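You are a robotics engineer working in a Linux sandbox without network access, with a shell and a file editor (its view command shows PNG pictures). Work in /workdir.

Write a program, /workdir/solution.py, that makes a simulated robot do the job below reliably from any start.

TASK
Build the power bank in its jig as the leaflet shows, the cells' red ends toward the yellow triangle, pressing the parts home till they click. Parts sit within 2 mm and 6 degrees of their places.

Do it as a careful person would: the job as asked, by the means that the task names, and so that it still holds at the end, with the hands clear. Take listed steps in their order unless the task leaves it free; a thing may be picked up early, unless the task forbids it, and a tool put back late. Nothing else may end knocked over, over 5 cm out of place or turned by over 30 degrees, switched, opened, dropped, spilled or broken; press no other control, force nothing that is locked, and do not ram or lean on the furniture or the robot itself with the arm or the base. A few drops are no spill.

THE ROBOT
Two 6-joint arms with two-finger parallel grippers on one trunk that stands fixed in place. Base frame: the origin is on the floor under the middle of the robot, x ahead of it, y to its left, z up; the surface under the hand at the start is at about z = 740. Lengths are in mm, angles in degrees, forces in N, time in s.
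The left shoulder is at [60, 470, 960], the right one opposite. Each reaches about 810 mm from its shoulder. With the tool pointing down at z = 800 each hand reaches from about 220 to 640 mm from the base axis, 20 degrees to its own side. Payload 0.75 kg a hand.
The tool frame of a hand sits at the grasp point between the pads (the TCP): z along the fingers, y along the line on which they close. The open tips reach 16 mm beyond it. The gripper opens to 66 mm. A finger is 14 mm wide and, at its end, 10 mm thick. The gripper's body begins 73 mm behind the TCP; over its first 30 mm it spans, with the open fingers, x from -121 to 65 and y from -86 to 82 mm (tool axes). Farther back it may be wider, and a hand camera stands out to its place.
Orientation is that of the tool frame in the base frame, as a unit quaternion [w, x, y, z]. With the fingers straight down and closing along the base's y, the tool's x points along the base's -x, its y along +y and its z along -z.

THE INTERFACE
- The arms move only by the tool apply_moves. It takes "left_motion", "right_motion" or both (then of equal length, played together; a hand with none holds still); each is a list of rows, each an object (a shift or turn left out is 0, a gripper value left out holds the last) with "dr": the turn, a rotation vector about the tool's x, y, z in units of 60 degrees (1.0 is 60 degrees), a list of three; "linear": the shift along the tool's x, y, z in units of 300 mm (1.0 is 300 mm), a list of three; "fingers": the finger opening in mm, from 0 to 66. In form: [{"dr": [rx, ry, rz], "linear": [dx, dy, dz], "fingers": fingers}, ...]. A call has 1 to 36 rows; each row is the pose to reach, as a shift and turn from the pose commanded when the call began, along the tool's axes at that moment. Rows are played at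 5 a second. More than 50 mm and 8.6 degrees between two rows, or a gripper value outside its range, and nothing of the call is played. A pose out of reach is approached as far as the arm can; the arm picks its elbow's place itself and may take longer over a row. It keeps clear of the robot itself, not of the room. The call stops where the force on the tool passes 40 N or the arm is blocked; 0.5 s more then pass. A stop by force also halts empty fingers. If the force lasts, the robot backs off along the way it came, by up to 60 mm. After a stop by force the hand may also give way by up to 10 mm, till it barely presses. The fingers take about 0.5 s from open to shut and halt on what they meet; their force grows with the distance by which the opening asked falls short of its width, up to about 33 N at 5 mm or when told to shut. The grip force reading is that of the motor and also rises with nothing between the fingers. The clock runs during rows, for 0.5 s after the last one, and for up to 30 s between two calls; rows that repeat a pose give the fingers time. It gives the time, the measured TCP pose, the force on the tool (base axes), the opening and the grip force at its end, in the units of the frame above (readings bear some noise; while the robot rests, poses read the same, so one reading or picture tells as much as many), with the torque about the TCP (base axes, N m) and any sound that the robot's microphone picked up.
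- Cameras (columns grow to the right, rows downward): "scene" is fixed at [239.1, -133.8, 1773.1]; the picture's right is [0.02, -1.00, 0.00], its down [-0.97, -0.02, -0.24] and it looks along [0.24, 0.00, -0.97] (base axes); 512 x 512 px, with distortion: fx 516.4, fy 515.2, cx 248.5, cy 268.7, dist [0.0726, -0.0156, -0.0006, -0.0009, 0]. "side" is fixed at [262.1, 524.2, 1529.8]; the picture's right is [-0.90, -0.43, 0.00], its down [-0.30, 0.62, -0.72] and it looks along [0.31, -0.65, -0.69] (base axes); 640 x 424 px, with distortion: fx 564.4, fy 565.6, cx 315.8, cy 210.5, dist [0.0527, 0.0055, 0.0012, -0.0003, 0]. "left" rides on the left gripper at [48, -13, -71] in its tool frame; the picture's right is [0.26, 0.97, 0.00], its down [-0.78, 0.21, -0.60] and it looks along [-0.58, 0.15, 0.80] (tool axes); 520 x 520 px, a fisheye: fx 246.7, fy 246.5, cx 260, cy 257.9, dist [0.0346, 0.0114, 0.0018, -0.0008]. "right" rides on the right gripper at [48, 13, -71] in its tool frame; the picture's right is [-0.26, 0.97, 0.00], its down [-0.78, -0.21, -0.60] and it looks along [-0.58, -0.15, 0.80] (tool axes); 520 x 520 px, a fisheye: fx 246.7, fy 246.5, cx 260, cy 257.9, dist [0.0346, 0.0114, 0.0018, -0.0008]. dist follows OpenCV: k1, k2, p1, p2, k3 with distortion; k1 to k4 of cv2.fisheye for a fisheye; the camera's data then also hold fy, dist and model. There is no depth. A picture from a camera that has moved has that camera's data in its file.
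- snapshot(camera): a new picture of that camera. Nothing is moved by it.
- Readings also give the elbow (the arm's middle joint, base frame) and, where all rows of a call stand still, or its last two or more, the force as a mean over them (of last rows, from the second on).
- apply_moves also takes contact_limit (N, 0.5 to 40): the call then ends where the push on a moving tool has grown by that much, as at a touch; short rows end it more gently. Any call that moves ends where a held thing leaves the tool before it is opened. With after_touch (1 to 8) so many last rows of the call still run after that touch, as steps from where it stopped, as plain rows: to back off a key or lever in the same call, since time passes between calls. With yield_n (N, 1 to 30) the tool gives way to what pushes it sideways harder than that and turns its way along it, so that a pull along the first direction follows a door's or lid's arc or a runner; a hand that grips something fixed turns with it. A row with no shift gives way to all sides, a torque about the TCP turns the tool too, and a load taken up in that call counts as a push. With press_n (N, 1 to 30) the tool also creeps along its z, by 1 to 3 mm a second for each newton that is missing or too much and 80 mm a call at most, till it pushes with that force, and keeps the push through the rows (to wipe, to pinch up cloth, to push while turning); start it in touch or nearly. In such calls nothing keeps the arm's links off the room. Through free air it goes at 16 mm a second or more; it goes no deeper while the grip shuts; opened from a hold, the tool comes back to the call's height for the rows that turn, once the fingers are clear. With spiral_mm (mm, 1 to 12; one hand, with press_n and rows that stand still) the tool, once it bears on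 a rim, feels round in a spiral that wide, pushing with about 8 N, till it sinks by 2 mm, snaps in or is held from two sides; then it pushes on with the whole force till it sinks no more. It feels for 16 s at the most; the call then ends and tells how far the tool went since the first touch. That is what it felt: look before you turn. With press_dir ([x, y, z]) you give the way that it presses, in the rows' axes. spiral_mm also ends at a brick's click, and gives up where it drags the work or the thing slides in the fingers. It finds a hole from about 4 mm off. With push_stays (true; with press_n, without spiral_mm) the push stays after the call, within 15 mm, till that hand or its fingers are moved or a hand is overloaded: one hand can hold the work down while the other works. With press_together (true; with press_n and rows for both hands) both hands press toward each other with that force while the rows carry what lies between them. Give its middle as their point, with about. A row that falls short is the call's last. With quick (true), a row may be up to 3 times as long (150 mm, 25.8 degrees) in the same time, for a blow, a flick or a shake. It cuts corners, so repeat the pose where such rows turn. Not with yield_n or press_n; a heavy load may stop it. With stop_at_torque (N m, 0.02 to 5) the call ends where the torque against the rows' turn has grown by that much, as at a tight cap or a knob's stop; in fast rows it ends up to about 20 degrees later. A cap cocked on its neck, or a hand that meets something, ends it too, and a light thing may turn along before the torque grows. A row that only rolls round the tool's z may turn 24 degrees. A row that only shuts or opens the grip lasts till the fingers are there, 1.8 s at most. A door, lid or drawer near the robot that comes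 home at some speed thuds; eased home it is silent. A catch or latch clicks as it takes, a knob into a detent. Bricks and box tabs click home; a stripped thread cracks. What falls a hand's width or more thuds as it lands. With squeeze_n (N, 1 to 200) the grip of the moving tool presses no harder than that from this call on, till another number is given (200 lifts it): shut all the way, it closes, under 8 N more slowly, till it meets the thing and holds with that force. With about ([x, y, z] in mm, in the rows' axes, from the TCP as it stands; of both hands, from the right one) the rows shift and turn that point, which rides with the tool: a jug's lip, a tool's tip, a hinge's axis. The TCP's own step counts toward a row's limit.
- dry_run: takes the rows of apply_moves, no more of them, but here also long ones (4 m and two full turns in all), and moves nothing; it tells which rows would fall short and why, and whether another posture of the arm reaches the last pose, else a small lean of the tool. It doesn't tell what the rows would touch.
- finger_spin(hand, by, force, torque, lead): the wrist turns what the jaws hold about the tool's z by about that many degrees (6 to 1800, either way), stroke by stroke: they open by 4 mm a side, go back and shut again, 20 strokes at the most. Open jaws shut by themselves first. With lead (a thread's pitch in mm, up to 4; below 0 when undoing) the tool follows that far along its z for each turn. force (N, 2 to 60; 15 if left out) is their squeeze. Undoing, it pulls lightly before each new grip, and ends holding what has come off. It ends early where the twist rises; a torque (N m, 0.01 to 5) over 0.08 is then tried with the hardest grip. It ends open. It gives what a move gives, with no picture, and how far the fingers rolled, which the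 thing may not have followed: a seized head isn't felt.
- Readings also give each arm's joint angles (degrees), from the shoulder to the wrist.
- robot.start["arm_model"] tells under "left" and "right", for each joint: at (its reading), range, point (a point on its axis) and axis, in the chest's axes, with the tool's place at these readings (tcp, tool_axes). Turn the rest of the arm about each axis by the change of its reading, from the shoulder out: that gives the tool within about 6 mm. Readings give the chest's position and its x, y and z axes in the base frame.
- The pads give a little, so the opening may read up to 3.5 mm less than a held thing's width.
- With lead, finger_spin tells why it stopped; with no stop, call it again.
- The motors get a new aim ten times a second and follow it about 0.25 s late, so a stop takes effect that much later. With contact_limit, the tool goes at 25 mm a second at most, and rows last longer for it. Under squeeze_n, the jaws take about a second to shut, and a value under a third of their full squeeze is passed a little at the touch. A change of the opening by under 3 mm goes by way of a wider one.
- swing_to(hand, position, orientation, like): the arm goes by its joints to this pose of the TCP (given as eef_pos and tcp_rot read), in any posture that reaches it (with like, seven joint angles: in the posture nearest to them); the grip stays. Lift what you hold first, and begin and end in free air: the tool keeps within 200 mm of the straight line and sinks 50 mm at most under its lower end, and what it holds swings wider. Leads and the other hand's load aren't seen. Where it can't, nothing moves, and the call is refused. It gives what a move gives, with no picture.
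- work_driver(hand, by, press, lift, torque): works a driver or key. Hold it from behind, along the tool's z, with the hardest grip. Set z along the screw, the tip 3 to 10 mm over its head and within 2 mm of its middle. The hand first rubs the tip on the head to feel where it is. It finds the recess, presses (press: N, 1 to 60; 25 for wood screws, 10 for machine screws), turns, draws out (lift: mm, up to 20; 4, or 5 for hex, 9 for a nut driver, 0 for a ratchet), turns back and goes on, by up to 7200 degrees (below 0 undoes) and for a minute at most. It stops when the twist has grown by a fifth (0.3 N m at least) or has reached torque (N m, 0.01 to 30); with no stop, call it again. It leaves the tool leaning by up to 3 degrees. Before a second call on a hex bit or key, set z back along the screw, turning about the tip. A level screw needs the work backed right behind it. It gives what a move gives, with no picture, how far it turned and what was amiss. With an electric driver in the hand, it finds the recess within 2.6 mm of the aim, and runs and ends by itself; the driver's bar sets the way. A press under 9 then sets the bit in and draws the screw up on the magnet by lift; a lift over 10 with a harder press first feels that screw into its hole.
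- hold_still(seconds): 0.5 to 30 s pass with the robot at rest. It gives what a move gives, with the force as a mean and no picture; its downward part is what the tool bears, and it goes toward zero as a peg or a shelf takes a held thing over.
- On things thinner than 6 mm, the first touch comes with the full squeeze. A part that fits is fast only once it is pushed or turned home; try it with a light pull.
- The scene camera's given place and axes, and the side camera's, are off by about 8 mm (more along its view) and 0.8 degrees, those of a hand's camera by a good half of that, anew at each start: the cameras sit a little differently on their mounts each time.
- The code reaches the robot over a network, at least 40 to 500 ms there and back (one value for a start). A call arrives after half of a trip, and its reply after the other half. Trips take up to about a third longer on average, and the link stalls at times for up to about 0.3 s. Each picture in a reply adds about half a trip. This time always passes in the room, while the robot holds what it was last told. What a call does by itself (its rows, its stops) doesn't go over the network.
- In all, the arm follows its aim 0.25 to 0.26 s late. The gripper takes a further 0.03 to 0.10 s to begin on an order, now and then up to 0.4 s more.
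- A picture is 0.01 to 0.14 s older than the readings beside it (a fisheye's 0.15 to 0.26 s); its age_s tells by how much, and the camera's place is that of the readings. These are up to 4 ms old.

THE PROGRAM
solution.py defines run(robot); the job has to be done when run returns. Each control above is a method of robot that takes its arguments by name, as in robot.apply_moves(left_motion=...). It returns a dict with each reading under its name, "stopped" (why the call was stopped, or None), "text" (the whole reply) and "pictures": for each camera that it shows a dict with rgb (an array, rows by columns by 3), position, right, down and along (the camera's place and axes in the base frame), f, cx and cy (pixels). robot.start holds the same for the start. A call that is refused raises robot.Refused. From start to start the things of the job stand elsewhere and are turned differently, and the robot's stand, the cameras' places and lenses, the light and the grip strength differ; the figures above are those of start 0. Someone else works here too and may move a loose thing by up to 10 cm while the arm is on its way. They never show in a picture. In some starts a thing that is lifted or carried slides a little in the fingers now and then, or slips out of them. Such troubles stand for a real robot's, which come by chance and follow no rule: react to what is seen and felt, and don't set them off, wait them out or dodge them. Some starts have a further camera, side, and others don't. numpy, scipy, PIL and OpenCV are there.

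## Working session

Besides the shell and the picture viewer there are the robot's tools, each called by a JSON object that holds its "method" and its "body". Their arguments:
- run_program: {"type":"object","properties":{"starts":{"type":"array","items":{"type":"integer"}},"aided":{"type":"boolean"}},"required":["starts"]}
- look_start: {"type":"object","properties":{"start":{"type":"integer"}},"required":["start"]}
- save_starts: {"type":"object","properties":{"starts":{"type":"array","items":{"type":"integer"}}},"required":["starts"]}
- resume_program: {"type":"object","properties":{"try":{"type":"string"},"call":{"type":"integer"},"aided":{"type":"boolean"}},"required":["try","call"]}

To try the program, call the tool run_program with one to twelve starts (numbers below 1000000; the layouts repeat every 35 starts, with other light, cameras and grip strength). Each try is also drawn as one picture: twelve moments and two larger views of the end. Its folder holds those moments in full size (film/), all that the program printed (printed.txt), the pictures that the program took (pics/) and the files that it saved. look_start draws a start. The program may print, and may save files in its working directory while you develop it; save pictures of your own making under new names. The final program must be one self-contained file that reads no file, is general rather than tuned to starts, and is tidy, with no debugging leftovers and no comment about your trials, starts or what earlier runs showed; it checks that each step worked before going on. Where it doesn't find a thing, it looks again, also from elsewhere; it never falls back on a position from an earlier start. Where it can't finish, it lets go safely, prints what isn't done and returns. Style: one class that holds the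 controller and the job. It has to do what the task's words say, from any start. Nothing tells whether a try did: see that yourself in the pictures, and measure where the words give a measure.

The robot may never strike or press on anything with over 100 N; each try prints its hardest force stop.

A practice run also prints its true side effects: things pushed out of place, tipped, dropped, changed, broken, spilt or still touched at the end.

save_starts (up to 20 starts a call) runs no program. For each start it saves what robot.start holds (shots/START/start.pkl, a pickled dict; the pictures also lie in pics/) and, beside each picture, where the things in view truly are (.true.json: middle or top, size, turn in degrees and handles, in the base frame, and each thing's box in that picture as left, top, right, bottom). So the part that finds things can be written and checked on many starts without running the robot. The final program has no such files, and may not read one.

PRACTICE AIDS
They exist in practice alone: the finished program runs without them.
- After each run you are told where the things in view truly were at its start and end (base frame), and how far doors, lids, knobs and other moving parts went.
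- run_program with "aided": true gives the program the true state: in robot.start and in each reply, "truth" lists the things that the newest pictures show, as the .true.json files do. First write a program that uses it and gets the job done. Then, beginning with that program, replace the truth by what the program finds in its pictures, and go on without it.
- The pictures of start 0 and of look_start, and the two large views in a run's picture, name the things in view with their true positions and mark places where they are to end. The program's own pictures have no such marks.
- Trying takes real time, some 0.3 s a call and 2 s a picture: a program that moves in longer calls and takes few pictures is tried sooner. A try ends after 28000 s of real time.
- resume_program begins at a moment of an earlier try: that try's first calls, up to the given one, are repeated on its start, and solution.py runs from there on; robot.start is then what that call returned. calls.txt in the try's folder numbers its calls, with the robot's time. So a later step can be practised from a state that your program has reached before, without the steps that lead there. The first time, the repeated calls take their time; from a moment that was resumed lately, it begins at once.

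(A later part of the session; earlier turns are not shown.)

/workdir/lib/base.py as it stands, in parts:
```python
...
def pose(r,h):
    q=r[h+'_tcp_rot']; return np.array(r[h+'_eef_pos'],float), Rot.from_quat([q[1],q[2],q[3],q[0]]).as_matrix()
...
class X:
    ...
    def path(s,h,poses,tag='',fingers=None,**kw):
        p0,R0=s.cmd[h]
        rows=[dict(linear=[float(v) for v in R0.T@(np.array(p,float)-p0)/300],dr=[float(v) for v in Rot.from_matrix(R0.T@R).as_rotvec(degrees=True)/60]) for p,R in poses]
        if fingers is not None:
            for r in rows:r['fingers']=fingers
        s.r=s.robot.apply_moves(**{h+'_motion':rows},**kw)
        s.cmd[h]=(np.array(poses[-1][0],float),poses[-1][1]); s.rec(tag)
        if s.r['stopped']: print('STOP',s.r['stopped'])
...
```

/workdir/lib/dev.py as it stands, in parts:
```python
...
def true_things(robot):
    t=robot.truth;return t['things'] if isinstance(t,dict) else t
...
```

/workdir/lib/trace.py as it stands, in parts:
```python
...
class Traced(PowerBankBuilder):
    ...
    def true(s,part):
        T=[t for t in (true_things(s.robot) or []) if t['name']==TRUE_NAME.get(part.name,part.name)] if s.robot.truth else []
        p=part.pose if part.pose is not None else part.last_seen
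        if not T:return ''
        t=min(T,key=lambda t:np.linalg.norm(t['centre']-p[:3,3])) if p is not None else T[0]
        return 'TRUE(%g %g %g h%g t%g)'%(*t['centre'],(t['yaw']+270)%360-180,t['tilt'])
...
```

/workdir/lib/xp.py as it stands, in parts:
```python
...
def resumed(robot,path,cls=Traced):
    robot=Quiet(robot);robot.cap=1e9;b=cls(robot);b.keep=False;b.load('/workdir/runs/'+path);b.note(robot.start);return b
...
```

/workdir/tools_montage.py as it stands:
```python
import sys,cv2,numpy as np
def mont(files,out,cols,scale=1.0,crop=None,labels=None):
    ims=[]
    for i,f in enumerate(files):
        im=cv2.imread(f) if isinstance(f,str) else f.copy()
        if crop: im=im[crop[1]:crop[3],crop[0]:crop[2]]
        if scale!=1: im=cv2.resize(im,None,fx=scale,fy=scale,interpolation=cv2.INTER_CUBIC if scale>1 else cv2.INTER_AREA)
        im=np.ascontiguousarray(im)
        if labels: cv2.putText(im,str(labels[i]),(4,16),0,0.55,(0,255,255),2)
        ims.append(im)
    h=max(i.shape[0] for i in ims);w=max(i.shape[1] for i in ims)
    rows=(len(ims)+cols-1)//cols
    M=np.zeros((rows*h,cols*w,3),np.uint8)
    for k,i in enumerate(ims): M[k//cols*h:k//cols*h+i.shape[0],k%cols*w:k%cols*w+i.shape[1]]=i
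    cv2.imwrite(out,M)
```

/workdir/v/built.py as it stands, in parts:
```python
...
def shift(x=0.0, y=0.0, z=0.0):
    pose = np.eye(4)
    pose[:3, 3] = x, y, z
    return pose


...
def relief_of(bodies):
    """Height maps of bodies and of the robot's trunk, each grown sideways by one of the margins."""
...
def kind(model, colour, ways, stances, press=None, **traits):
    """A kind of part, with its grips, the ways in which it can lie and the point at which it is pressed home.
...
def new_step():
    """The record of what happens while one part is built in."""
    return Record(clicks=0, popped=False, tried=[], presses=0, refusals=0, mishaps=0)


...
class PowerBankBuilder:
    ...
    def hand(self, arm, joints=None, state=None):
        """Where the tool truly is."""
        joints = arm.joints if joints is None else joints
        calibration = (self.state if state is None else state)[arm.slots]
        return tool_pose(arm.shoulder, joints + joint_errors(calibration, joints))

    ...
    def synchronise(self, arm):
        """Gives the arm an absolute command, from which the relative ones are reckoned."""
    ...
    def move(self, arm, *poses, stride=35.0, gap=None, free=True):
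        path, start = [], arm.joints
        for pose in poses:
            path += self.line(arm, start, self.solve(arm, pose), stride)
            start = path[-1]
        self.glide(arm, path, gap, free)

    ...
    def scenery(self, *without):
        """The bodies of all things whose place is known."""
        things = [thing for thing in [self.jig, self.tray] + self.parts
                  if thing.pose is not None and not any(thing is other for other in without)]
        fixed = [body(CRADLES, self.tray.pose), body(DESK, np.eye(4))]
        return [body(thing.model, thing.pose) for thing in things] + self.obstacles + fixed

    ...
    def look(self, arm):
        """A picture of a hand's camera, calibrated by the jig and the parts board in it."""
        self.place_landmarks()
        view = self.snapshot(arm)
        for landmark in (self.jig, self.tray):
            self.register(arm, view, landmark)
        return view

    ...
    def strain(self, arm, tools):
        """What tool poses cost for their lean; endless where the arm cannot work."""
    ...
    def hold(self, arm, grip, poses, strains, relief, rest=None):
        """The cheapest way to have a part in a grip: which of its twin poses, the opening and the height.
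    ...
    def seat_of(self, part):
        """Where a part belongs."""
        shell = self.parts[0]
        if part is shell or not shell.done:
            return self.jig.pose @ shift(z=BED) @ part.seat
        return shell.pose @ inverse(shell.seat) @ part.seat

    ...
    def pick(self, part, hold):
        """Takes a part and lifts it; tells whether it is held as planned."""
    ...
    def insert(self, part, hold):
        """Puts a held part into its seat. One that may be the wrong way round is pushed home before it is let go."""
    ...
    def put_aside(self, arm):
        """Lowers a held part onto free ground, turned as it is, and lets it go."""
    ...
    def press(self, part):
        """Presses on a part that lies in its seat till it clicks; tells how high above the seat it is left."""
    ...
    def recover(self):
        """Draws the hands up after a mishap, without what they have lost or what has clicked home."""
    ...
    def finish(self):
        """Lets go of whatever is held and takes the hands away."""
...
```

```bash
cd /workdir; ./lg 035 17 391 9999 | cut -c1-170 | head -120
```

```text
 391 1180 DONE indicator TRUE(345 7 775 h0)
 391 1180 STEP 7 button cpu 185 mem 220
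 391 1180 plan button right w9 g0.0 take 0.0 lean 0 gap 25 leave 0.0 lean 1 rise 0.0 SEAT 0.2s
 394 1188 refit button 0.90 41 [-0.54 -0.3 -0.03 0. -0.02 0.08] (529.6 -409.6 747.5 h40.9) TRUE(529 -406 747 h-77) #79
 396 1191 refit button 0.87 87 [-0.11 0.13 -0.07 0.01 -0.03 0.02] (529.4 -409.6 747.4 h40.9) TRUE(529 -406 747 h-77) #80
 397 1196 settle 1 [-0.21 -0.23 -0.81]
 400 1200 held 0.81 26 gap 7.8 [-1.18 0.08 2.13 0.41 -2.06 0.06] (528.8 -408.8 766.0 h40.8) TRUE(528 -406 768 h-77) #81
 403 1209 held 0.50 24 gap 7.8 [-0.08 0. -0.02 0. 0.05 -0.] (348.7 -15.1 796.4 h-0.3) TRUE(345 -12 797 h-118 t3) #82
 405 1213 held 0.50 21 gap 7.8 [0.16 0.03 0.1 -0.01 -0.12 -0.01] (348.4 -14.0 787.8 h-0.2) TRUE(345 -11 788 h-117 t3) #83
 409 1228 settle 4 [0.67 0.4 0.07]
 411 1234 push right 4 [-0.37 -0.72 -1.3] [4.4 5.3 6.8]
 [412] snap, pop
 412 1236 push right 8 [-0.27 -0.87 -3.49] [6.7 9.4 11.3]
 413 1238 push right 12 [-0.54 -0.69 -4.17] [-3. -4.3 16.5]
 414 1240 push right 16 [-0.42 -0.57 -4.35] [8.3 11.4 21.9]
 [416] pop
 416 1246 RECOVER the button does not go in
 418 1248 plan button right w9 g0.0 take - leave 0.1 lean 1 rise 0.0 SEAT 0.3s
 421 1258 held 0.59 19 gap 7.8 [-0.8 -0.04 -0.26 0.01 -0.57 0.01] (348.3 -14.3 801.1 h179.4) TRUE(345 -11 802 h64 t1) #84
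 423 1261 held 0.52 21 gap 7.8 [-0.1 -0.02 -0.05 -0.01 0.05 0.] (349.0 -15.3 787.0 h179.5) TRUE(346 -12 788 h64 t1) #85
 424 1266 settle 1 [0.23 -0.07 0.15]
 [426] snap
 426 1272 push right 4 [-0.44 -0.16 -1.72] [5.5 8.3 9.2]
 [427] snap
 427 1274 push right 8 [-0.57 0.1 -2.63] [-4.8 -6.1 11.6]
 428 1276 release (347.8 -15.2 775.6 h-179.9) seat (348.2 -15.5 778.1 h-0.3) gap 7.8 [-2. -3.8 6.4]
 [429] pop
 432 1282 refit button 0.42 37 [0.32 0.12 -0.25 0.17 0.07 0.01] (349.0 -14.5 777.8 h-0.4) TRUE(346 -11 777 h61) #86
 432 1282 locate button at [349. -14.] 0.43 m8 (349.0 -14.5 777.9 h-0.4) TRUE(346 -11 777 h61) #87 2.8s
 434 1294 settle 1 [0.27 -0.42 -0.02]
 436 1299 push right 4 [-0.11 0.19 -0.44] [-3.8 -5.2 6.8]
 437 1301 push right 8 [-0.27 0.31 -1.12] [7.9 11. 13.2]
 438 1304 push right 12 [-0.48 0.29 -1.02] [-2. -1.9 15.1]
 439 1306 push right 16 [-0.46 0.32 -1.31] [-0.2 0.3 19.9]
 440 1308 push right 20 [-0.43 0.29 -1.19] [11.3 18. 26.6]
 443 1318 settle 1 [-0.28 0.25 -0.24]
 445 1323 push right 4 [-0.09 0.22 0.22] [0.2 0.8 7.8]
 446 1325 push right 8 [-0.26 -0.46 -0.05] [-4.9 -7.5 10.7]
 447 1327 push right 12 [-0.41 -0.57 -0.27] [1. 1.8 14.4]
 448 1329 push right 16 [-0.36 -0.61 -0.46] [10.1 16. 20.]
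 449 1332 push right 20 [-0.37 -0.66 -0.57] [10.9 19.2 24.4]
 458 1361 settle 6 [1.05 1.76 4.32]
 460 1367 push right 4 [0.24 0.57 9.07] [-1.3 -2. 15.]
 461 1369 push right 8 [-0.07 0.1 8.98] [2.9 6.6 20.5]
 462 1372 push right 12 [-0.37 0. 8.88] [-5.3 -9.3 20.6]
 463 1374 push right 16 [-0.37 0.1 8.68] [0.3 1. 26.5]
 464 1376 push right 20 [-0.3 0.2 8.51] [9.4 16.7 32.4]
 466 1384 wiggle [-0.3 0.2 1.] -> [0.97 1.7 1.37] [2.7 5.4 18.4]
 467 1386 push right 4 [0.27 0.3 9.09] [0.6 1.5 15.7]
 468 1388 push right 8 [-0.04 -0.2 8.99] [4.5 7.9 20.]
 469 1391 push right 12 [-0.27 -0.17 8.88] [3.9 7.2 24.3]
 470 1393 push right 16 [-0.24 -0.13 8.7] [-0.7 -0.9 26.]
 [471] stopped in row 5 (right hand): the force on the tool passed its limit at 40 N (the readings are from after the stop) 
 471 1395 RECOVER the right arm was stopped: stopped in row 5 (right hand): the force on the tool passed its limit at 40 N (the readings are from after the stop)
 476 1407 overview scene
 482 1427 locate button at [349. -14.] 0.63 m30 (348.5 -16.1 775.2 h-0.4) TRUE(345 -13 777 h61) #88 3.3s
 485 1441 settle 2 [-0.16 -0.08 0.]
 487 1446 push left 4 [-0.33 0.01 -1.75] [8.6 -13.5 8.7]
 488 1448 push left 8 [-0.34 0.46 -1.98] [-6. 10.2 11.4]
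 489 1450 push left 12 [-0.24 0.56 -2.08] [-7.8 11.2 15.]
 490 1452 push left 16 [-0. 0.67 -2.22] [3.5 -6.3 19.1]
 491 1454 push left 20 [0.07 0.75 -2.24] [8.1 -12.7 25.4]
 494 1466 settle 1 [-0.66 0.03 -0.62]
 496 1471 push left 4 [0.34 1.13 -0.89] [-0.7 -0.1 7.2]
 497 1473 push left 8 [0.55 0.96 -1.34] [3.8 -4.9 13.3]
 498 1475 push left 12 [0.61 0.8 -1.46] [8.9 -12.9 17.]
 499 1478 push left 16 [0.47 0.75 -1.57] [8.4 -12.9 22.2]
 500 1480 push left 20 [0.7 0.77 -1.75] [12.3 -16.3 25.8]
 508 1508 settle 6 [1.04 -1.32 3.1]
 510 1514 push left 4 [1.57 -0.69 7.83] [2. -2.6 13.9]
 511 1516 push left 8 [1.02 -0.07 7.79] [11.5 -16.1 19.6]
 512 1518 push left 12 [1.01 0.48 7.67] [10. -13.2 23.1]
 513 1520 push left 16 [0.98 0.63 7.65] [11.9 -17. 27.6]
 [514] stopped in row 6 (left hand): the force on the tool passed its limit at 40 N (the readings are from after the stop) 
 514 1522 RECOVER the left arm was stopped: stopped in row 6 (left hand): the force on the tool passed its limit at 40 N (the readings are from after the stop)
 521 1537 locate button at [348. -16.] 0.57 m25 (348.1 -14.2 775.5 h0.2) TRUE(345 -11 777 h61) #89 3.2s
 521 1537 turn_over
 521 1537 plan button None 3.1s
 521 1537 RECOVER the button lies where the hands cannot take it
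 526 1556 overview scene
 526 1556 plan button None 3.1s
 526 1556 RECOVER the button lies where the hands cannot take it
 526 1556 plan button None 3.6s
 526 1556 RECOVER the button lies where the hands cannot take it
 527 1556 overview scene
 527 1556 plan button None 3.1s
 527 1556 RECOVER the button lies where the hands cannot take it
 527 1556 plan button None 3.1s
 527 1556 RECOVER the button lies where the hands cannot take it
 528 1556 overview scene
 528 1556 plan button None 3.5s
 528 1556 RECOVER the button lies where the hands cannot take it
 528 1556 plan button None 3.1s
 528 1556 RECOVER the button lies where the hands cannot take it
 529 1556 overview scene
 529 1556 plan button None 3.3s
 529 1556 RECOVER the button lies where the hands cannot take it
 529 1556 plan button None 3.0s
 529 1556 RECOVER the button lies where the hands cannot take it
 530 1556 overview scene
 530 1556 plan button None 3.3s
 530 1556 RECOVER the button lies where the hands cannot take it
 530 1556 plan button None 3.2s
 530 1556 RECOVER the button lies where the hands cannot take it
 531 1556 overview scene
 531 1556 plan button None 3.0s
 531 1556 RECOVER the button lies where the hands cannot take it
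 531 1556 plan button None 3.1s
 531 1556 RECOVER the button lies where the hands cannot take it
 532 1556 overview scene
 532 1556 plan button None 3.1s
 532 1556 RECOVER the button lies where the hands cannot take it
 532 1556 plan button None 3.1s
 532 1556 RECOVER the button lies where the hands cannot take it
 533 1556 overview scene
 533 1556 plan button None 3.0s
 533 1556 RECOVER the button lies where the hands cannot take it
 533 1556 plan button None 3.1s
 533 1556 RECOVER the button lies where the hands cannot take it
 534 1556 overview scene
```

```bash
cd /workdir; for s in 4 21 24 18 19 26; do echo == $s; grep -E "snap|pop|STEP|RECOVER|turn_over" runs/035_start$s/log.txt | sed -E 's/ +/ /g; s/cpu.*//; s/RECOVER the/R/' | cut -c1-60 | tr '\n' ';' | cut -c1-3500; echo; done
```

```text
== 4
 119 377 STEP 0 lower shell ; 145 455 STEP 1 cell ; [199] snap; 200 594 STEP 2 cell ; [251] snap; 252 717 STEP 3 cell ; [286] snap; 287 805 STEP 4 cell ; [412] snap; 413 1138 STEP 5 charge board ; [446] snap; 447 1238 STEP 6 indicator ; [489] snap; 493 1343 STEP 7 button ; [511] snap; 514 1393 STEP 8 torch panel ; [600] snap; 604 1613 STEP 9 port panel ; 650 1721 R port panel is not where it was; [662] snap; 663 1764 STEP 10 upper shell ; [696] snap; 697 1851 STEP 11 window ; 708 1882 R fingers missed the window; [753] stopped in row 11 (left hand): the held thing left th; 753 1998 R left arm was stopped: stopped in row 11 (left ha; 756 2002 RECOVER None;

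== 21
 111 351 STEP 0 lower shell ; 136 428 STEP 1 cell ; [192] snap; 193 578 STEP 2 cell ; [249] snap; 250 720 STEP 3 cell ; [283] snap; 284 812 STEP 4 cell ; [337] snap; 338 951 STEP 5 charge board ; [367] snap; 368 1022 STEP 6 indicator ; [416] snap; 419 1148 STEP 7 button ; [441] snap; 445 1212 STEP 8 torch panel ; [499] snap; 500 1379 STEP 9 port panel ; [552] snap; 553 1514 STEP 10 upper shell ; [572] pop; 580 1589 R upper shell does not go in; [590] snap; [601] snap; 602 1639 STEP 11 window ; 651 1754 R window does not go in; 674 1799 turn_over; 674 1799 R window does not go in; 690 1834 R window does not go in; 707 1870 turn_over; 707 1870 R window does not go in; [734] snap; 735 1942 RECOVER None;

== 24
 127 400 STEP 0 lower shell ; 154 479 STEP 1 cell ; [210] snap; 211 628 STEP 2 cell ; [261] snap; 262 748 STEP 3 cell ; [309] snap; 310 862 STEP 4 cell ; [338] snap; 339 932 STEP 5 charge board ; [368] snap; 369 1011 STEP 6 indicator ; [408] snap; 411 1103 STEP 7 button ; 444 1181 R fingers missed the button; 462 1226 R left arm was stopped: stopped in row 20 (left ha; [494] snap; 498 1316 STEP 8 torch panel ; [573] snap; 574 1504 STEP 9 port panel ; [627] snap; 628 1633 STEP 10 upper shell ; [655] snap; 656 1696 STEP 11 window ; [737] snap; 741 1893 RECOVER None;

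== 18
 116 352 STEP 0 lower shell ; 142 427 STEP 1 cell ; [179] snap; 180 528 STEP 2 cell ; [237] stopped in row 4 (left hand): the force on the tool p; 237 658 R left arm was stopped: stopped in row 4 (left hand; 239 660 STEP 3 cell ; [269] snap; 270 730 STEP 4 cell ; 283 762 R right arm was stopped: stopped in row 15 (right h; [326] snap; 327 873 STEP 5 charge board ; [357] snap; 358 953 STEP 6 indicator ; [378] snap; 381 1006 STEP 7 button ; 390 1027 R fingers missed the button; [445] snap; 449 1172 STEP 8 torch panel ; [504] snap; 505 1318 STEP 9 port panel ; [535] snap; 537 1405 STEP 10 upper shell ; [558] pop; [578] snap; [610] pop; 664 1705 turn_over; 792 2027 turn_over; 918 2352 turn_over;1029 2610 turn_over;

== 19
 157 481 STEP 0 lower shell ; 181 538 STEP 1 cell ; [234] snap; 235 673 STEP 2 cell ; [287] snap; 288 804 STEP 3 cell ; [325] snap; 326 905 STEP 4 cell ; 339 944 R fingers do not get around the cell; 359 999 R fingers do not get around the cell; 389 1090 R fingers do not get around the cell; 409 1146 R fingers do not get around the cell; 440 1242 R fingers do not get around the cell; 460 1296 R fingers do not get around the cell; 491 1393 R fingers do not get around the cell; 658 1906 R right arm was stopped: stopped in row 7 (right h; [819] snap; 820 2373 STEP 5 charge board ; [846] snap; 847 2443 STEP 6 indicator ; [889] snap; 893 2548 STEP 7 button ; [917] snap; [918] pop; 919 2614 R button does not go in; [935] snap; 939 2663 STEP 8 torch panel ; [991] snap; 992 2812 STEP 9 port panel ; view = self.snapshot(arm); File "/workdir/lib/trace.py", line 39, in snapshot; v=super().snapshot(arm); File "/workdir/v/built.py", line 1227, in snapshot; view = view_of(self.note(self.robot.snapshot(camera=arm.nam;

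== 26
 157 541 STEP 0 lower shell ; 181 619 STEP 1 cell ; [213] snap; 214 715 STEP 2 cell ; [273] snap; 274 878 STEP 3 cell ; [333] snap; 334 1046 STEP 4 cell ; [386] snap; 387 1198 STEP 5 charge board ; [415] snap; 416 1283 STEP 6 indicator ; [436] snap; 439 1344 STEP 7 button ; [486] snap; 490 1481 STEP 8 torch panel ; [539] snap; 540 1608 STEP 9 port panel ; [585] pop, pop; 588 1748 R port panel is not where it was; [600] snap; [608] snap; 685 2026 turn_over; [695] pop; [714] snap; 802 2367 turn_over; [812] pop; [833] snap; 920 2719 turn_over; [928] pop; [938] snap;
```

```bash
cd /workdir; ./lg 035 18 505 700 | grep -v 'push' | cut -c1-160 | head -75
```

```text
 505 1318 DONE torch panel TRUE(498 50 771 h0)
 505 1318 STEP 9 port panel cpu 187 mem 222
 505 1318 plan port panel right w6 g1.0 take 0.0 lean 1 gap 22 leave 2.4 lean 8 rise 3.8 SEAT 0.2s
 510 1334 refit port panel 0.78 101 [0.21 -0.43 -0.13 -0.02 -0.18 -0.08] (423.6 -328.4 752.0 h-171.9 up0.99) TRUE(432 -322 752 h-171 t8) #98
 512 1336 refit port panel 0.72 226 [-0.13 0.12 -0.08 0.06 -0.05 0.01] (423.4 -328.3 751.9 h-171.9 up0.99) TRUE(432 -322 752 h-171 t8) #99
 515 1346 settle 3 [0.43 -0.55 -0.78]
 518 1351 held 0.74 78 gap 5.1 [-0.07 0.08 0.17 0.33 -0.4 0.17] (423.5 -328.5 775.6 h-171.8 up0.99) TRUE(432 -322 775 h-171 t8) #100
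 521 1359 held 0.23 85 gap 5.1 [-0.27 0.12 0.06 -0.06 -0.28 0.33] (322.7 45.2 798.8 h-0.7) TRUE(328 51 797 h1 t3) #101
 523 1362 held 0.27 65 gap 5.1 [0. 0. 0. 0. 0. 0.] (322.1 44.7 792.2 h-0.3) TRUE(327 51 790 h1 t2) #102
 527 1376 wiggle [0.13 -0.37 1.5] -> [0.22 -1.32 -5.06] [-9.7 -15.9 1.7]
 528 1377 release (323.1 43.2 777.7 h-0.4) seat (323.8 43.9 772.7 h-0.4) gap 5.1 [-1.1 -1. -4.3]
 532 1382 refit port panel 0.45 124 [-0.15 -0.42 -0.65 -0.14 0.48 -0.28] (324.2 43.0 774.1 h-0.5) TRUE(329 50 773 h1) #103
 532 1382 locate port panel at [324. 43.] 0.55 m27 (324.2 40.6 782.0 h-0.3 up0.99) TRUE(329 50 773 h1) #104 5.9s
 [535] snap
 535 1400 settle 2 [1.22 0.5 0.54]
 537 1405 DONE port panel TRUE(328 49 771 h0)
 537 1405 STEP 10 upper shell cpu 198 mem 222
 537 1405 plan upper shell right w47.8 g4.0 take 0.4 lean 8 gap 63.8 leave 0.8 lean 8 rise 0.0 SEAT 0.2s
 540 1414 refit upper shell 0.90 376 [0.06 -0.28 -0.34 -0.04 -0.08 0.04] (371.9 -143.3 758.6 h-0.7) TRUE(378 -137 759 h0) #105
 542 1416 refit upper shell 0.79 787 [-0.09 0.49 0.01 -0.02 -0.07 -0.01] (371.8 -142.8 758.8 h-0.8) TRUE(378 -137 759 h0) #106
 544 1423 settle 2 [-0.67 -0.19 0.83]
 547 1426 held 0.83 443 gap 47.6 [0.47 0.12 -0.3 0.14 -0.02 -0.18] (371.6 -142.3 782.0 h-0.2) TRUE(378 -137 781 h0) #107
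 549 1430 held 0.74 428 gap 47.6 [0.06 0.18 -0.46 -0.03 0.09 0.06] (407.9 39.6 800.5 h-0.1) TRUE(412 45 800 h1 t1) #108
 551 1432 held 0.75 430 gap 47.6 [-0.2 -0.17 0.51 0.03 -0.15 -0.07] (409.7 44.2 796.1 h-0.2) TRUE(414 50 796 h0) #109
 555 1446 wiggle [0.21 1.63 0.91] -> [-1.09 -0.23 -5.22] [10.4 20.1 7.6]
 [558] pop
 558 1455 wiggle [-0.51 1.73 2.] -> [0.7 0.64 -0.56] [7.5 15.2 7.]
 559 1456 release (409.3 44.3 779.1 h-0.0) seat (409.2 43.6 776.3 h-0.4) gap 47.6 [8.8 16.4 -2.1]
 563 1461 refit upper shell 0.90 383 [-0.45 0.85 4.52 -0.72 -3.28 0.49] (409.4 44.6 782.3 h0.1) TRUE(413 51 782 h1 t3) #110
 570 1486 settle 3 [0.51 -0.95 -0.15]
 [578] snap
 578 1504 wiggle [-0.61 0.52 1.] -> [1.52 -0.18 -2.72] [-2.3 2.4 3.]
 586 1523 settle 1 [0.32 0.38 0.6]
 597 1549 settle 3 [0.18 -0.95 -0.21]
 607 1571 settle 1 [-0.3 0.24 -0.73]
 [610] pop
 619 1597 locate upper shell at [409. 45.] 0.86 m369 (408.8 43.6 777.1 h-0.4) TRUE(413 50 777 h0) #111 4.1s
 623 1614 settle 3 [0.43 0.56 1.28]
 633 1636 settle 2 [0.19 -0.75 -0.81]
 643 1659 settle 1 [-0.69 -0.25 0.84]
 652 1680 settle 1 [0.34 0.3 -0.39]
 664 1705 locate upper shell at [409. 44.] 0.89 m392 (408.8 43.4 777.0 h-0.4) TRUE(413 50 777 h0) #112 4.2s
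 664 1705 turn_over
 664 1705 plan upper shell left w47.8 g0.0 take 0.8 lean 0 gap 63.8 leave 0.7 lean 0 rise 0.0 SEAT 0.1s
 666 1712 refit upper shell 0.89 265 [-0.13 0.02 0.95 -0.05 0.08 -0.05] (408.7 43.5 777.1 h-0.4) TRUE(413 50 777 h0) #113
 668 1714 refit upper shell 0.88 528 [0.17 0.05 1.1 -0.08 0.1 -0.04] (408.9 43.5 777.1 h-0.4) TRUE(413 50 777 h0) #114
 674 1734 settle 6 [-0.07 0.67 -0.61]
 677 1738 held 0.69 263 gap 47.2 [0.65 -0.1 0.15 -0.1 0.27 0.02] (408.8 46.2 791.1 h-0.3) TRUE(413 53 792 h0 t1) #115
 679 1740 held 0.69 263 gap 47.2 [0.13 -0.01 -0.01 -0.04 -0.05 0.01] (409.5 44.8 796.2 h-0.4) TRUE(414 51 796 h0 t1) #116
 681 1741 held 0.71 263 gap 47.2 [-0.22 0.03 -0.06 -0.04 -0.02 -0.01] (409.1 44.3 790.9 h-0.5) TRUE(413 51 791 h0) #117
 685 1754 wiggle [-0.23 0.63 -1.48] -> [-0.9 0.16 -6.18] [-12.7 15.3 -1.2]
 686 1755 release (409.1 43.6 777.6 h-0.4) seat (410.0 43.5 776.4 h-0.4) gap 47.2 [5.1 -7.2 -4.5]
 690 1760 refit upper shell 0.91 268 [-0.2 0.07 -0.13 -0.46 -0.04 -0.01] (408.8 43.4 777.2 h-0.5) TRUE(413 50 777 h0) #118
 693 1773 settle 1 [0.27 -0.06 1.06]
```

```bash
cd /workdir; ./lg 035 26 540 720 | cut -c1-160 | head -90
```

```text
 540 1608 DONE torch panel TRUE(449 201 771 h0)
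 540 1608 STEP 9 port panel cpu 186 mem 224
 540 1608 plan port panel right w6 g1.0 take 5.6 lean 28 gap 22 leave 11.1 lean 40 rise 0.0 (array([338., -34., 754.]), 120, 'up1.0') 0.6s
 545 1625 refit port panel 0.80 84 [0.08 0.61 -0.05 -0.15 0.11 0.83] (538.1 5.2 752.9 h103.3 up0.98) TRUE(537 2 753 h103 t12) #100
 547 1627 refit port panel 0.71 179 [1.29 0.27 0.14 -0.16 -0.11 0.18] (539.4 5.5 753.0 h103.5 up0.98) TRUE(537 2 753 h103 t12) #101
 549 1636 settle 2 [0.39 0.55 0.15]
 552 1640 held 0.67 69 gap 5.3 [0.51 -0.08 0.04 0.15 -0.6 -0.06] (536.8 4.4 766.8 h103.3 up0.98) TRUE(535 1 768 h103 t12) #102
 555 1649 held 0.56 67 gap 5.3 [0.03 0. 0.05 0.08 -0.06 -0.05] (338.3 -31.7 769.5 h119.9) TRUE(335 -34 769 h119 t1) #103
 557 1656 release (338.5 -33.9 754.1 h120.0) seat (279.2 200.1 770.7 h0.6) gap 5.3 [-4.7 -7.5 7.6]
 561 1662 refit port panel 0.68 89 [-0.74 -0.29 -0.09 -0.03 -0.02 -0.29] (337.7 -34.2 754.2 h119.7) TRUE(335 -36 754 h119) #104
 561 1662 plan port panel left w6 g1.0 take 0.0 lean 0 gap 22 leave 1.0 lean 0 rise 2.6 SEAT 0.1s
 567 1686 refit port panel 0.59 87 [-1.41 -1.03 -0.07 0.01 0.01 0.59] (336.3 -35.2 754.2 h120.3) TRUE(335 -36 754 h119) #105
 567 1686 locate port panel at [336. -35.] 0.60 m31 (349.6 -17.9 772.1 h-89.5 up0.90) TRUE(335 -36 754 h119) #106 5.4s
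 569 1694 refit port panel 0.60 211 [0.17 -0.08 -0.12 0.02 0.01 -0.13] (336.5 -35.3 754.2 h120.2) TRUE(335 -36 754 h119) #107
 569 1694 locate port panel at [336. -35.] 0.61 m67 (336.7 -35.0 753.2 h120.1) TRUE(335 -36 754 h119) #108 6.3s
 571 1708 settle 2 [0.05 0.01 0.56]
 574 1714 held 0.42 51 gap 4.9 [-0.24 -0.04 0.01 -0.12 -0.08 -0.08] (335.7 -33.8 770.2 h120.3) TRUE(335 -34 771 h120 t3) #109
 577 1722 held 0.56 55 gap 4.9 [0.18 -0.22 0.32 -0.04 0.7 0.13] (280.9 199.3 795.4 h0.3) TRUE(282 199 795 h0 t2) #110
 579 1726 held 0.42 59 gap 4.9 [-0.04 -0.02 0.06 -0.04 0.12 0.02] (279.0 201.6 787.9 h0.1) TRUE(280 202 787 h0 t2) #111
 583 1741 wiggle [-0.24 0.66 -1.27] -> [-0.69 1.35 -5.47] [-4. 3.3 3.8]
 584 1742 release (278.7 203.4 773.0 h0.2) seat (279.0 202.4 771.1 h0.1) gap 4.9 [-6.8 9.4 10.3]
 [585] pop, pop
 588 1748 refit port panel 0.35 136 [-0.27 0.76 -0.17 -0.02 0.7 -1.52] (279.6 201.8 773.5 h0.0) TRUE(280 202 773 h-1) #112
 588 1748 locate port panel at [280. 202.] 0.38 m11 (282.1 198.1 775.0 h-167.9 up-0.00) TRUE(280 202 773 h-1) #113 5.9s
 588 1748 RECOVER the port panel is not where it was
 595 1772 locate port panel at [280. 202.] 0.64 m79 (279.4 201.7 771.8 h-0.1) TRUE(280 202 773 h-1) #114 7.5s
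 598 1790 settle 2 [-0.21 -0.52 0.3]
 [600] snap
 600 1794 push left 4 [-0.92 0.24 -0.18] [3.3 -1.9 9.1]
 601 1796 push left 8 [-0.92 0.34 -0.28] [-0.9 1.1 16.1]
 602 1798 push left 12 [-0.92 0.25 -0.38] [-0.7 0.3 17.2]
 603 1800 push left 16 [-0.87 0.39 -0.5] [1. -2.8 18.5]
 604 1802 push left 20 [-0.84 0.57 -0.62] [2.8 -4.2 25.4]
 607 1812 settle 1 [0.18 -0.32 -0.1]
 [608] snap
 609 1816 push left 4 [-0.6 0.41 1.16] [-11.3 6.5 7.6]
 610 1818 push left 8 [-0.5 0.41 1.06] [-3.5 0.7 14.4]
 611 1821 push left 12 [-0.53 0.39 0.88] [-10. 7.5 15.7]
 612 1823 push left 16 [-0.23 0.19 0.58] [-3.1 1.7 21.7]
 613 1825 push left 20 [-0.2 0.15 0.49] [4. -3.2 26.2]
 617 1839 settle 2 [-0.43 0.63 -0.18]
 619 1843 push left 4 [-0.93 0.88 -0.62] [-3.7 3.8 5.8]
 620 1846 push left 8 [-0.62 0.58 -1.06] [2.1 -3.2 12.6]
 621 1848 push left 12 [-0.51 0.71 -1.35] [1.3 -3.7 15.8]
 622 1850 push left 16 [-0.5 0.71 -1.55] [1.5 -3. 19.7]
 623 1852 push left 20 [-0.53 0.84 -1.67] [1.9 -3.5 22.8]
 628 1872 settle 2 [-0.59 0.09 -1.13]
 630 1876 push left 4 [-0.96 0.2 -0.41] [0.4 -0.8 9.1]
 631 1878 push left 8 [-0.83 0.48 -0.63] [-1.1 1.5 12.8]
 632 1880 push left 12 [-0.7 0.35 -0.93] [-0.9 1.1 18.4]
 633 1882 push left 16 [-0.51 0.54 -0.83] [-1.6 1. 22.8]
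 634 1884 push left 20 [-0.61 0.52 -0.91] [-0.7 -1. 23.2]
 640 1898 locate port panel at [279. 202.] 0.65 m80 (279.9 202.1 770.5 h-0.2) TRUE(280 203 771 h-1) #115 7.2s
 643 1917 settle 2 [0.18 -0.67 -0.86]
 645 1922 push left 4 [-1.05 1.07 -0.06] [1.5 -1.7 6.1]
 646 1924 push left 8 [-0.93 1.07 -0.55] [0.2 -2.5 15.9]
 647 1926 push left 12 [-1.08 0.93 -0.54] [1.9 -4.4 18.1]
 648 1928 push left 16 [-0.88 0.87 -0.68] [3.3 -6.5 25.]
 649 1930 push left 20 [-0.99 0.8 -0.4] [5.4 -9. 27.9]
 653 1944 settle 2 [-0.76 -0.69 -0.19]
 655 1949 push left 4 [-0.13 0.1 1.18] [-1.8 2. 7.3]
 656 1951 push left 8 [0.25 -0.06 0.78] [6.9 -5.4 16.5]
 657 1953 push left 12 [0.15 0.04 0.78] [2.6 -2.1 17.9]
 658 1955 push left 16 [0.19 0.23 0.67] [11.1 -8.7 21.9]
 659 1957 push left 20 [0.05 0.38 0.53] [-0.7 1.5 22.2]
 664 1974 settle 3 [-0.64 -0.44 -0.47]
 666 1979 push left 4 [0.01 0.38 -0.62] [2.7 -4.2 7.1]
 667 1981 push left 8 [-0.18 0.41 -1.11] [-1.6 1.2 12.4]
 668 1983 push left 12 [0.01 -0.23 -1.32] [5.6 -6.5 17.9]
 669 1985 push left 16 [-0.12 -0.08 -1.5] [6.3 -8.2 22.5]
 670 1987 push left 20 [-0.26 0.24 -1.43] [4.8 -6.4 25.2]
 673 1996 settle 1 [0.56 -0.18 -0.2]
 675 2001 push left 4 [-0.48 1.16 -0.2] [-5.6 6.2 6.4]
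 676 2003 push left 8 [-0.21 0.74 -0.7] [3.7 -4.4 15.1]
 677 2005 push left 12 [-0.29 0.56 -0.74] [2.8 -2.7 16.5]
 678 2007 push left 16 [-0.18 0.56 -0.74] [1.4 -0.9 19.5]
 679 2009 push left 20 [-0.32 0.6 -0.72] [2.2 -1. 22.8]
 685 2026 locate port panel at [280. 202.] 0.64 m74 (279.2 202.2 770.5 h0.1) TRUE(279 203 771 h-1) #116 7.2s
 685 2026 turn_over
 685 2026 plan port panel left w38.7 g3.0 take 3.0 lean 8 gap 54.7 leave 3.5 lean 8 rise 0.0 SEAT 0.2s
 688 2044 refit port panel 0.61 52 [-0.9 -0.61 0.02 -0. 0.01 -0.27] (278.3 201.6 770.8 h-0.2) TRUE(279 203 771 h-1) #117
 688 2044 locate port panel at [278. 202.] 0.41 m20 (285.0 204.7 781.6 h-179.1 up0.98) TRUE(279 203 771 h-1) #118 5.7s
 690 2053 refit port panel 0.50 105 [0.52 0.05 -0.09 -0. 0. 1.12] (278.8 201.7 770.7 h0.9) TRUE(279 203 771 h-1) #119
 690 2053 locate port panel at [279. 202.] 0.37 m30 (273.5 203.2 775.2 h-4.9 up0.29) TRUE(279 203 771 h-1) #120 7.0s
 693 2072 settle 3 [0.23 -0.18 -0.05]
 [695] pop
 696 2077 held 0.76 98 gap 37.9 [0.59 0.09 0.33 -0.13 -0.69 0.3] (278.4 201.1 795.4 h0.7) TRUE(279 202 797 h0 t1) #121
 698 2079 held 0.83 99 gap 37.9 [0.1 0.02 0.05 -0.03 -0.95 0.32] (280.1 201.0 795.7 h0.6) TRUE(281 202 797 h0) #122
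 700 2082 held 0.71 99 gap 37.9 [-0.04 0.04 0.09 0.02 -0.25 -0.06] (280.9 200.0 788.0 h0.4) TRUE(281 201 789 h-1 t1) #123
 704 2097 wiggle [0.83 0.18 1.32] -> [-2.32 0.42 -3.22] [-0.8 -0.7 2.8]
```

```bash
cd /workdir; ls runs/035_start26 | grep -v -E "^ck_|^f[0-9]" | head; sed -n '583,612p' runs/035_start26/calls.txt | cut -c1-220
```

```text
calls.txt
film
film.png
log.txt
pics
printed.txt
solution.py
583 1740.6 s apply_moves
584 1742.3 s apply_moves
585 1744.0 s apply_moves
586 1746.6 s apply_moves
587 1748.3 s apply_moves
588 1748.7 s snapshot
589 1756.7 s apply_moves
590 1757.8 s swing_to
591 1762.7 s apply_moves
592 1763.1 s snapshot
593 1768.5 s apply_moves
594 1772.0 s apply_moves
595 1772.3 s snapshot
596 1782.5 s apply_moves
597 1785.9 s apply_moves
598 1789.5 s apply_moves
599 1792.0 s apply_moves
600 1794.1 s apply_moves
601 1796.2 s apply_moves
602 1798.3 s apply_moves
603 1800.4 s apply_moves
604 1802.5 s apply_moves
605 1805.0 s apply_moves
606 1808.2 s apply_moves
607 1811.9 s apply_moves
608 1814.2 s apply_moves
609 1816.3 s apply_moves
610 1818.4 s apply_moves
611 1820.6 s apply_moves
612 1822.7 s apply_moves
```

```bash
cd /workdir; cat src/c_models.py; cat fm.py
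```

```text
# --------------------------------------------------------------------- models
# A part's origin is its middle; built in, its x axis points to the jig's triangle.

WOOD, BLUE, ORANGE, RUST = (205, 165, 115), (85, 125, 155), (190, 100, 55), (150, 75, 45)
SLATE, GREY, WHITE, BLACK = (72, 78, 88), (92, 93, 95), (215, 210, 198), (42, 41, 42)
YELLOW, GREEN, RED, NAVY = (205, 170, 35), (70, 135, 70), (200, 40, 35), (40, 65, 130)
SILVER, SKY, PAPER = (175, 175, 178), (140, 170, 190), (195, 190, 178)


def part_shape(height, *groups):
    """A shape whose solids are given from its underside up."""
    return shape(*[(colour, *[solid - (0, 0, height / 2) for solid in solids]) for colour, *solids in groups])


def jig_shape():
    end = np.vstack([box(88.4, 94.4, 12.4, 30.4, 12.5, 23.7), box(90.25, 94.4, 12.4, 30.4, 26.5, 26.5)[::2]])
    side = np.vstack([box(76.4, 88.4, 24.4, 30.4, 12.5, 23.7), box(76.4, 88.4, 26.25, 30.4, 26.5, 26.5)[::2]])
    triangle = np.array([(x, y, z) for x, y in ((96, 12), (96, -12), (112.9, 0)) for z in (12.5, 25.4)])
    return shape((SLATE, slab(226.6, 82.8, 0, 12.5)), (GREY, slab(167.6, 31.6, 12.5, 19.4)),
                 (WHITE, *mirrored(end, 0, 1), *mirrored(side, 0, 1)), (YELLOW, triangle))


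def cradles_shape():
    rails = [slab(39, 1.4, 5, 9) + (x, y + side, 0) for x, y, side in product((-8, -106), (-48, -107.5), (-10, 10))]
    rails += [slab(1.4, 20.5, 5, 9) + (x + side, -107, 0) for x, side in product((120.5, 67), (-4.8, 4.8))]
    stands = [slab(length, width, 5, 13) + (x, y, 0) for x, y, length, width in (
        (-52, 108, 150, 30), (-52, 28, 150, 30), (100, 108, 12, 24), (100, 50, 7, 12), (100, -40, 9, 14))]
    return shape((SLATE, *rails, *stands))


def lower_shell_shape():
    ribs = [box(x0, x1, -20.6, 20.6, 2, 11.7)
            for x0, x1 in ((-81.55, -80.4), (-57.95, -56.1), (9.95, 12.36), (78.5, 81.46))]
    signs = [sign + (x, 0, 0) for x in (0, 68.5)
             for mark in (box(-48, -45, 6, 16, 2, 2.05), box(-1, 2, 6, 16, 2, 2.05), box(-4.5, 5.5, 9.5, 12.5, 2, 2.05))
             for sign in mirrored(mark, 1)]
    return part_shape(
        13.4, (RUST, slab(175.8, 45.2, 0, 2), *mirrored(box(-80.4, -57.95, 13, 20.6, 2, 7.7), 1)),
        (ORANGE, *mirrored(box(-87.9, 87.9, 22.6, 23.9, 0, 11.2), 1), *mirrored(box(-80, 80, 20.6, 21.8, 2, 13.4), 1),
         *mirrored(box(86.4, 87.9, 17.5, 22.6, 2, 11.2), 0, 1), *ribs, box(-56.1, 78.5, -1.45, 1.45, 2, 11.1)),
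        (BLACK, *signs))


def upper_shell_shape():
    roof = [box(*extent, 8.8, 10.8) for extent in (
        (-87.9, -75.5, -23.9, 23.9), (-62.8, 87.9, -23.9, 23.9), (-75.5, -62.8, 17.2, 23.9),
        (-75.5, -62.8, -7, -3.5), (-75.5, -62.8, -23.9, -17), (-75.5, -74.3, -17, -7), (-64.1, -62.8, -17, -7))]
    return part_shape(10.8, (ORANGE, *roof, *mirrored(box(-87.9, 87.9, 22.4, 23.9, 0, 8.8), 1),
                             *mirrored(box(86.4, 87.9, 17.4, 22.4, 0, 8.8), 0, 1)))


def panel_shape(colour, *marks):
    return part_shape(18.6, (colour, slab(6, 33.9, 0, 18.6), slab(1.6, 38.7, 0, 18.6)), *marks)


def finger_shapes(side):
    """The wedge of a finger and the bulk behind it, with the tip on the closing plane."""
    wedge = np.vstack([box(-5, 5, 0, 1.5, 16, 16)[::2], box(-22.7, 14.85, 4.9, 23.6, -34, -34)[::2]])
    bulk = [box(-26, 17, 4.9, 27.5, -75, -34), rod((9.5, 5), (9.5, 27.5), axis=1, at=(15.5, 0, -49))]
    return [shape((BLACK, *[solid * (1, side, 1) + (4, 0, 0) for solid in solids])) for solids in ([wedge], bulk)]


FINGERS = {side: finger_shapes(side) for side in (1, -1)}
DESK = shape((WOOD, box(100, 1300, -1500, 1500, TABLE - 40, TABLE)))
BACKDROP = shape(((150, 145, 135), box(-3000, 3000, -3000, 3000, 100, 200)))
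JIG = jig_shape()
TRAY = shape((BLUE, slab(299.2, 279.2, 0, 5, 8)))
CRADLES = cradles_shape()
LOWER_SHELL = lower_shell_shape()
UPPER_SHELL = upper_shell_shape()
CELL = shape((GREEN, rod((8.75, -32.3), (8.75, 25), axis=0)), (RED, rod((8.75, 25), (8.75, 32.3), axis=0)),
             (WOOD, rod((4.3, 32.3), (4.3, 32.35), axis=0), rod((8.7, -32.35), (8.7, -32.3), axis=0)))
CHARGE_BOARD = part_shape(
    5, (NAVY, slab(22, 40, 0, 1.6)), (SILVER, rod((2.2, 1.6), (2.2, 5), at=(0, -12, 0))),
    (BLACK, *mirrored(box(6.1, 7.15, -4.3, 18, 1.6, 1.9), 0), box(-7.15, 7.15, -4.3, -3.2, 1.6, 1.9),
     box(-7.15, 7.15, 16.9, 18, 1.6, 1.9)))
BUTTON = part_shape(15, (BLACK, rod((4.5, 0), (4.5, 14.2), (3.8, 15))))
INDICATOR = part_shape(9.6, (WHITE, slab(12, 20, 0, 9)), (BLACK, slab(10.2, 18.1, 9, 9.05)),
                       (SKY, *[box(-3.6, 3.6, y - 1.5, y + 1.5, 9.05, 9.1) for y in (-6.3, -2.1, 2.1, 6.3)]))
TORCH_PANEL = panel_shape(WHITE, (YELLOW, *[box(3, 3.1, y - 3, y + 3, 6.3, 12.3) for y in (-10, 0, 10)]))
PORT_PANEL = panel_shape(BLACK, (SILVER, box(-3.1, -3, 0, 14.2, 5.6, 12.6), box(-3.1, -3, -13.4, -3.6, 6.9, 11.3)),
                         (NAVY, box(-3.15, -3.1, 1.2, 13, 6.8, 11.4)), (BLACK, box(-3.15, -3.1, -12.2, -4.8, 8.1, 10.1)))
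WINDOW = part_shape(3, (BLACK, slab(17, 25, 1.8, 3, 2), slab(12, 20, 0, 1.8)))


# fm.py out cols run:start:n,n,n ...   montage of fit pictures (last view only unless n ends with +)
import sys,glob,cv2
from tools_montage import mont
ims=[];L=[]
for a in sys.argv[3:]:
    r,s,ns=a.split(':')
    for n in ns.split(','):
        im=cv2.imread(glob.glob('/workdir/runs/%s_start%s/f%03d_*'%(r,s,int(n.strip('+'))))[0])
        for k in range(0 if n.endswith('+') else im.shape[1]-300,im.shape[1],300):ims.append(im[:,k:k+300]);L.append(s+'#'+n)
mont(ims,'/workdir/v/%s.png'%sys.argv[1],int(sys.argv[2]),labels=L)
```

```bash
cd /workdir; cat lib/rp.py; cat lib/xp.py; ./py fm.py b 4 035:26:111,112,114,115 035:17:83,86,88,89
```

```text
# replay of traced runs
from lib.exp import *
import lib.trace as TR
os.remove('log.txt')
def ck(run,s,n,cls=None):
    d='/workdir/runs/%s_start%d/'%(run,s);r=Fake(s)
    class B(cls or PowerBankBuilder):load=TR.Traced.load
    b=B(r);e=b.load(d+'ck_snap%04d.pkl'%n)
    r.pic=dict(e['pic'],rgb=cv2.imdecode(e['pic']['rgb'],1));arm=b.left if e['arm']=='left' else b.right
    return b,arm,b.snapshot(arm)
def snaps(run,s):return [int(f[-8:-4]) for f in sorted(glob.glob('/workdir/runs/%s_start%d/ck_snap*'%(run,s)))]
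# helpers for resumed experiments
from lib.trace import *
import lib.trace as TR
def resumed(robot,path,cls=Traced):
    robot=Quiet(robot);robot.cap=1e9;b=cls(robot);b.keep=False;b.load('/workdir/runs/'+path);b.note(robot.start);return b
def spiral(b,arm,width,force,direction=None):
    tool=arm.command;d=(tool[:3,:3].T@(-UP)).tolist()
    r=b.note(b.robot.apply_moves(**{arm.name+'_motion':[{}]*3},press_n=force,spiral_mm=width,press_dir=d));return r
```

View /workdir/v/b.png

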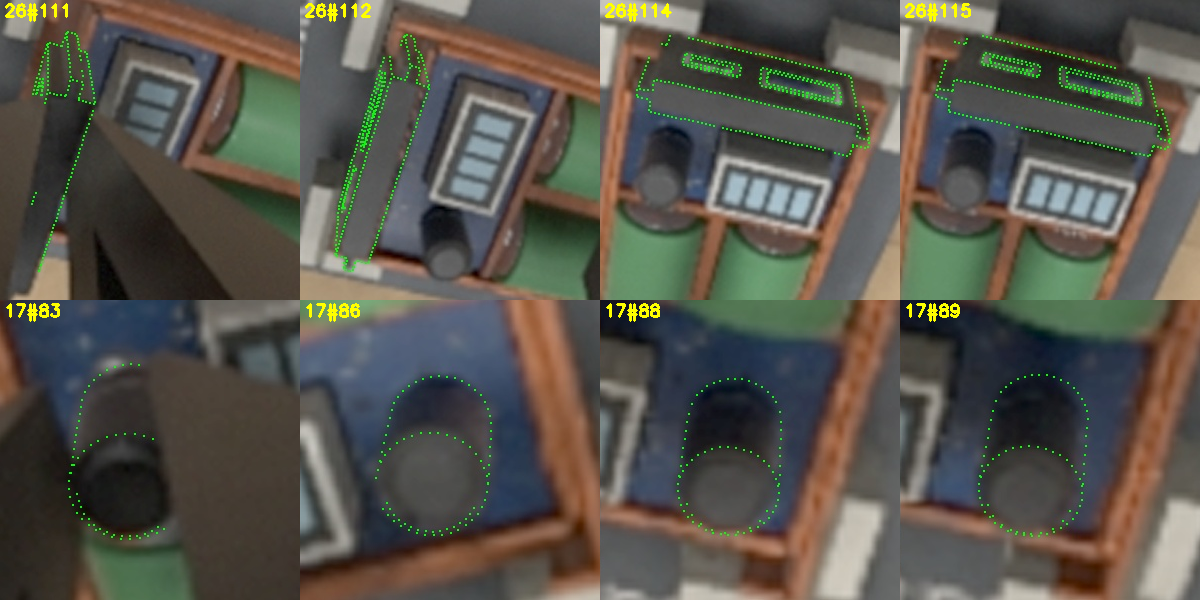

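```bash
cd /workdir
cat sol_trace.py; ls runs/035_start26/ck_snap058* runs/035_start17/ck_snap043*
cat > solution.py <<'EOF'
import sys,os
sys.path.insert(0,'/workdir')
from lib.xp import *
def run(robot):
    s=int(os.getcwd().split('start')[-1])
    b=resumed(robot,{26:'035_start26/ck_snap0588.pkl',17:'035_start17/ck_snap0432.pkl'}[s])
    b.log('heard',robot.start.get('heard'))
    for a in b.arms:a.held=None
    arm=b.left if s==26 else b.right
    b.synchronise(arm)
    b.move(arm,shift(z=28)@b.hand(arm),stride=5)
    b.look(arm)
    def truths():b.log('truth',[(t['name'][:9],*t['centre'],t['tilt']) for t in true_things(b.robot) if abs(t['centre'][1]-b.jig.pose[1,3])<40])
    truths()
    n=9 if s==26 else 7
    for i in range(1,n+1):
        p=b.parts[i]
        if p.name=='charge board':continue
        p.pose=b.seat_of(p);p.done=True;b.step=new_step()
        try:h=b.press(p);b.log('PRESS',i,p.name,h,b.step.clicks)
        except Mishap as e:b.log('mishap',e);b.recover()
    b.look(arm);truths()
    # pull tests
    for i in ([9,8] if s==26 else [])+[7,6,5]:
        p=b.parts[i];p.pose=b.seat_of(p);p.done=False;b.step=new_step()
        try:
            relief=relief_of(b.scenery(p));best=Record(cost=np.inf)
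            for a,g in product(b.arms,p.kind.grips):
                poses=p.pose@p.kind.twins
                h=b.hold(a,g,poses,b.strain(a,poses@g.pose),relief);h.cost+=g.cost
                if h.cost<best.cost:best=h
            b.log('PULL',i,p.name,best.cost)
            if np.isfinite(best.cost):
                b.pick(p,best);b.log('pulled',p.name,b.step.clicks,b.true(p))
                b.put_aside(best.arm)
        except Mishap as e:b.log('mishap',e);b.recover()
    b.finish()
EOF
```

```text
import sys; sys.path.insert(0,'/workdir')
from lib.trace import *
def run(robot): go(robot)
runs/035_start17/ck_snap0432.pkl
runs/035_start26/ck_snap0588.pkl
```

{"method": "resume_program", "body": {"try": "035_start26", "call": 585, "aided": true}}

```text
start 26: the program ran to its end; ended at 2052 s after 124 calls; force stops 1, the hardest at 44 N; side effects: none; picture: runs/036_start26/film.png
truly, at the start (base frame, mm): lower shell middle [328.0, 93.0, 760.0], turned -90.0 degrees; upper shell middle [328.0, 13.0, 759.0], turned -90.0 degrees; lithium cell middle [605.0, 52.0, 749.0], turned 177.0 degrees; lithium cell middle [346.0, -104.0, 754.0], turned 123.0 degrees; lithium cell middle [670.0, -78.0, 749.0], turned 112.0 degrees; lithium cell middle [606.0, -200.0, 749.0], turned 61.0 degrees; charge board middle [480.0, 93.0, 755.0], turned -90.0 degrees; charge indicator middle [480.0, 35.0, 758.0], turned -90.0 degrees; power button middle [424.0, -37.0, 752.0], turned -19.0 degrees; indicator window middle [480.0, -55.0, 755.0], turned -90.0 degrees; port panel middle [537.0, 2.0, 753.0], turned 13.0 degrees; torch panel middle [516.0, -60.0, 754.0], turned -93.0 degrees; power bank jig middle [365.0, 200.0, 753.0], turned -90.0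 degrees; power bank parts board middle [380.0, -15.0, 751.0], turned -90.0 degrees; replacement screen middle [305.0, -283.0, 754.0], turned -90.0 degrees; pressure plate middle [465.0, -283.0, 757.0], turned -90.0 degrees
truly, at the end (base frame, mm): lower shell middle [363.0, 172.0, 764.0], turned -117.0 degrees; upper shell middle [328.0, 13.0, 759.0], turned -90.0 degrees; lithium cell middle [399.0, 142.0, 762.0], turned -115.0 degrees; lithium cell middle [348.0, 191.0, 773.0], turned -113.0 degrees; lithium cell middle [338.0, 171.0, 768.0], turned -116.0 degrees; lithium cell middle [409.0, 161.0, 766.0], turned -115.0 degrees; charge board middle [301.0, 201.0, 776.0], turned -117.0 degrees; charge indicator middle [305.0, 206.0, 781.0], turned -118.0 degrees; power button middle [296.0, 189.0, 780.0], turned -102.0 degrees; indicator window middle [480.0, -55.0, 755.0], turned -90.0 degrees; port panel middle [224.0, 201.0, 743.0], turned -90.0 degrees; torch panel middle [460.0, 137.0, 746.0], turned -102.0 degrees; clamp bar middle [301.0, -692.0, 758.0], turned -90.0 degrees; bed pad middle [305.0, -467.0, 755.0], turned -90.0 degrees; clamp bar middle [301.0, -748.0, 758.0], turned -90.0 degrees; thumb nut middle [419.0, -692.0, 752.0], turned -90.0 degrees
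```

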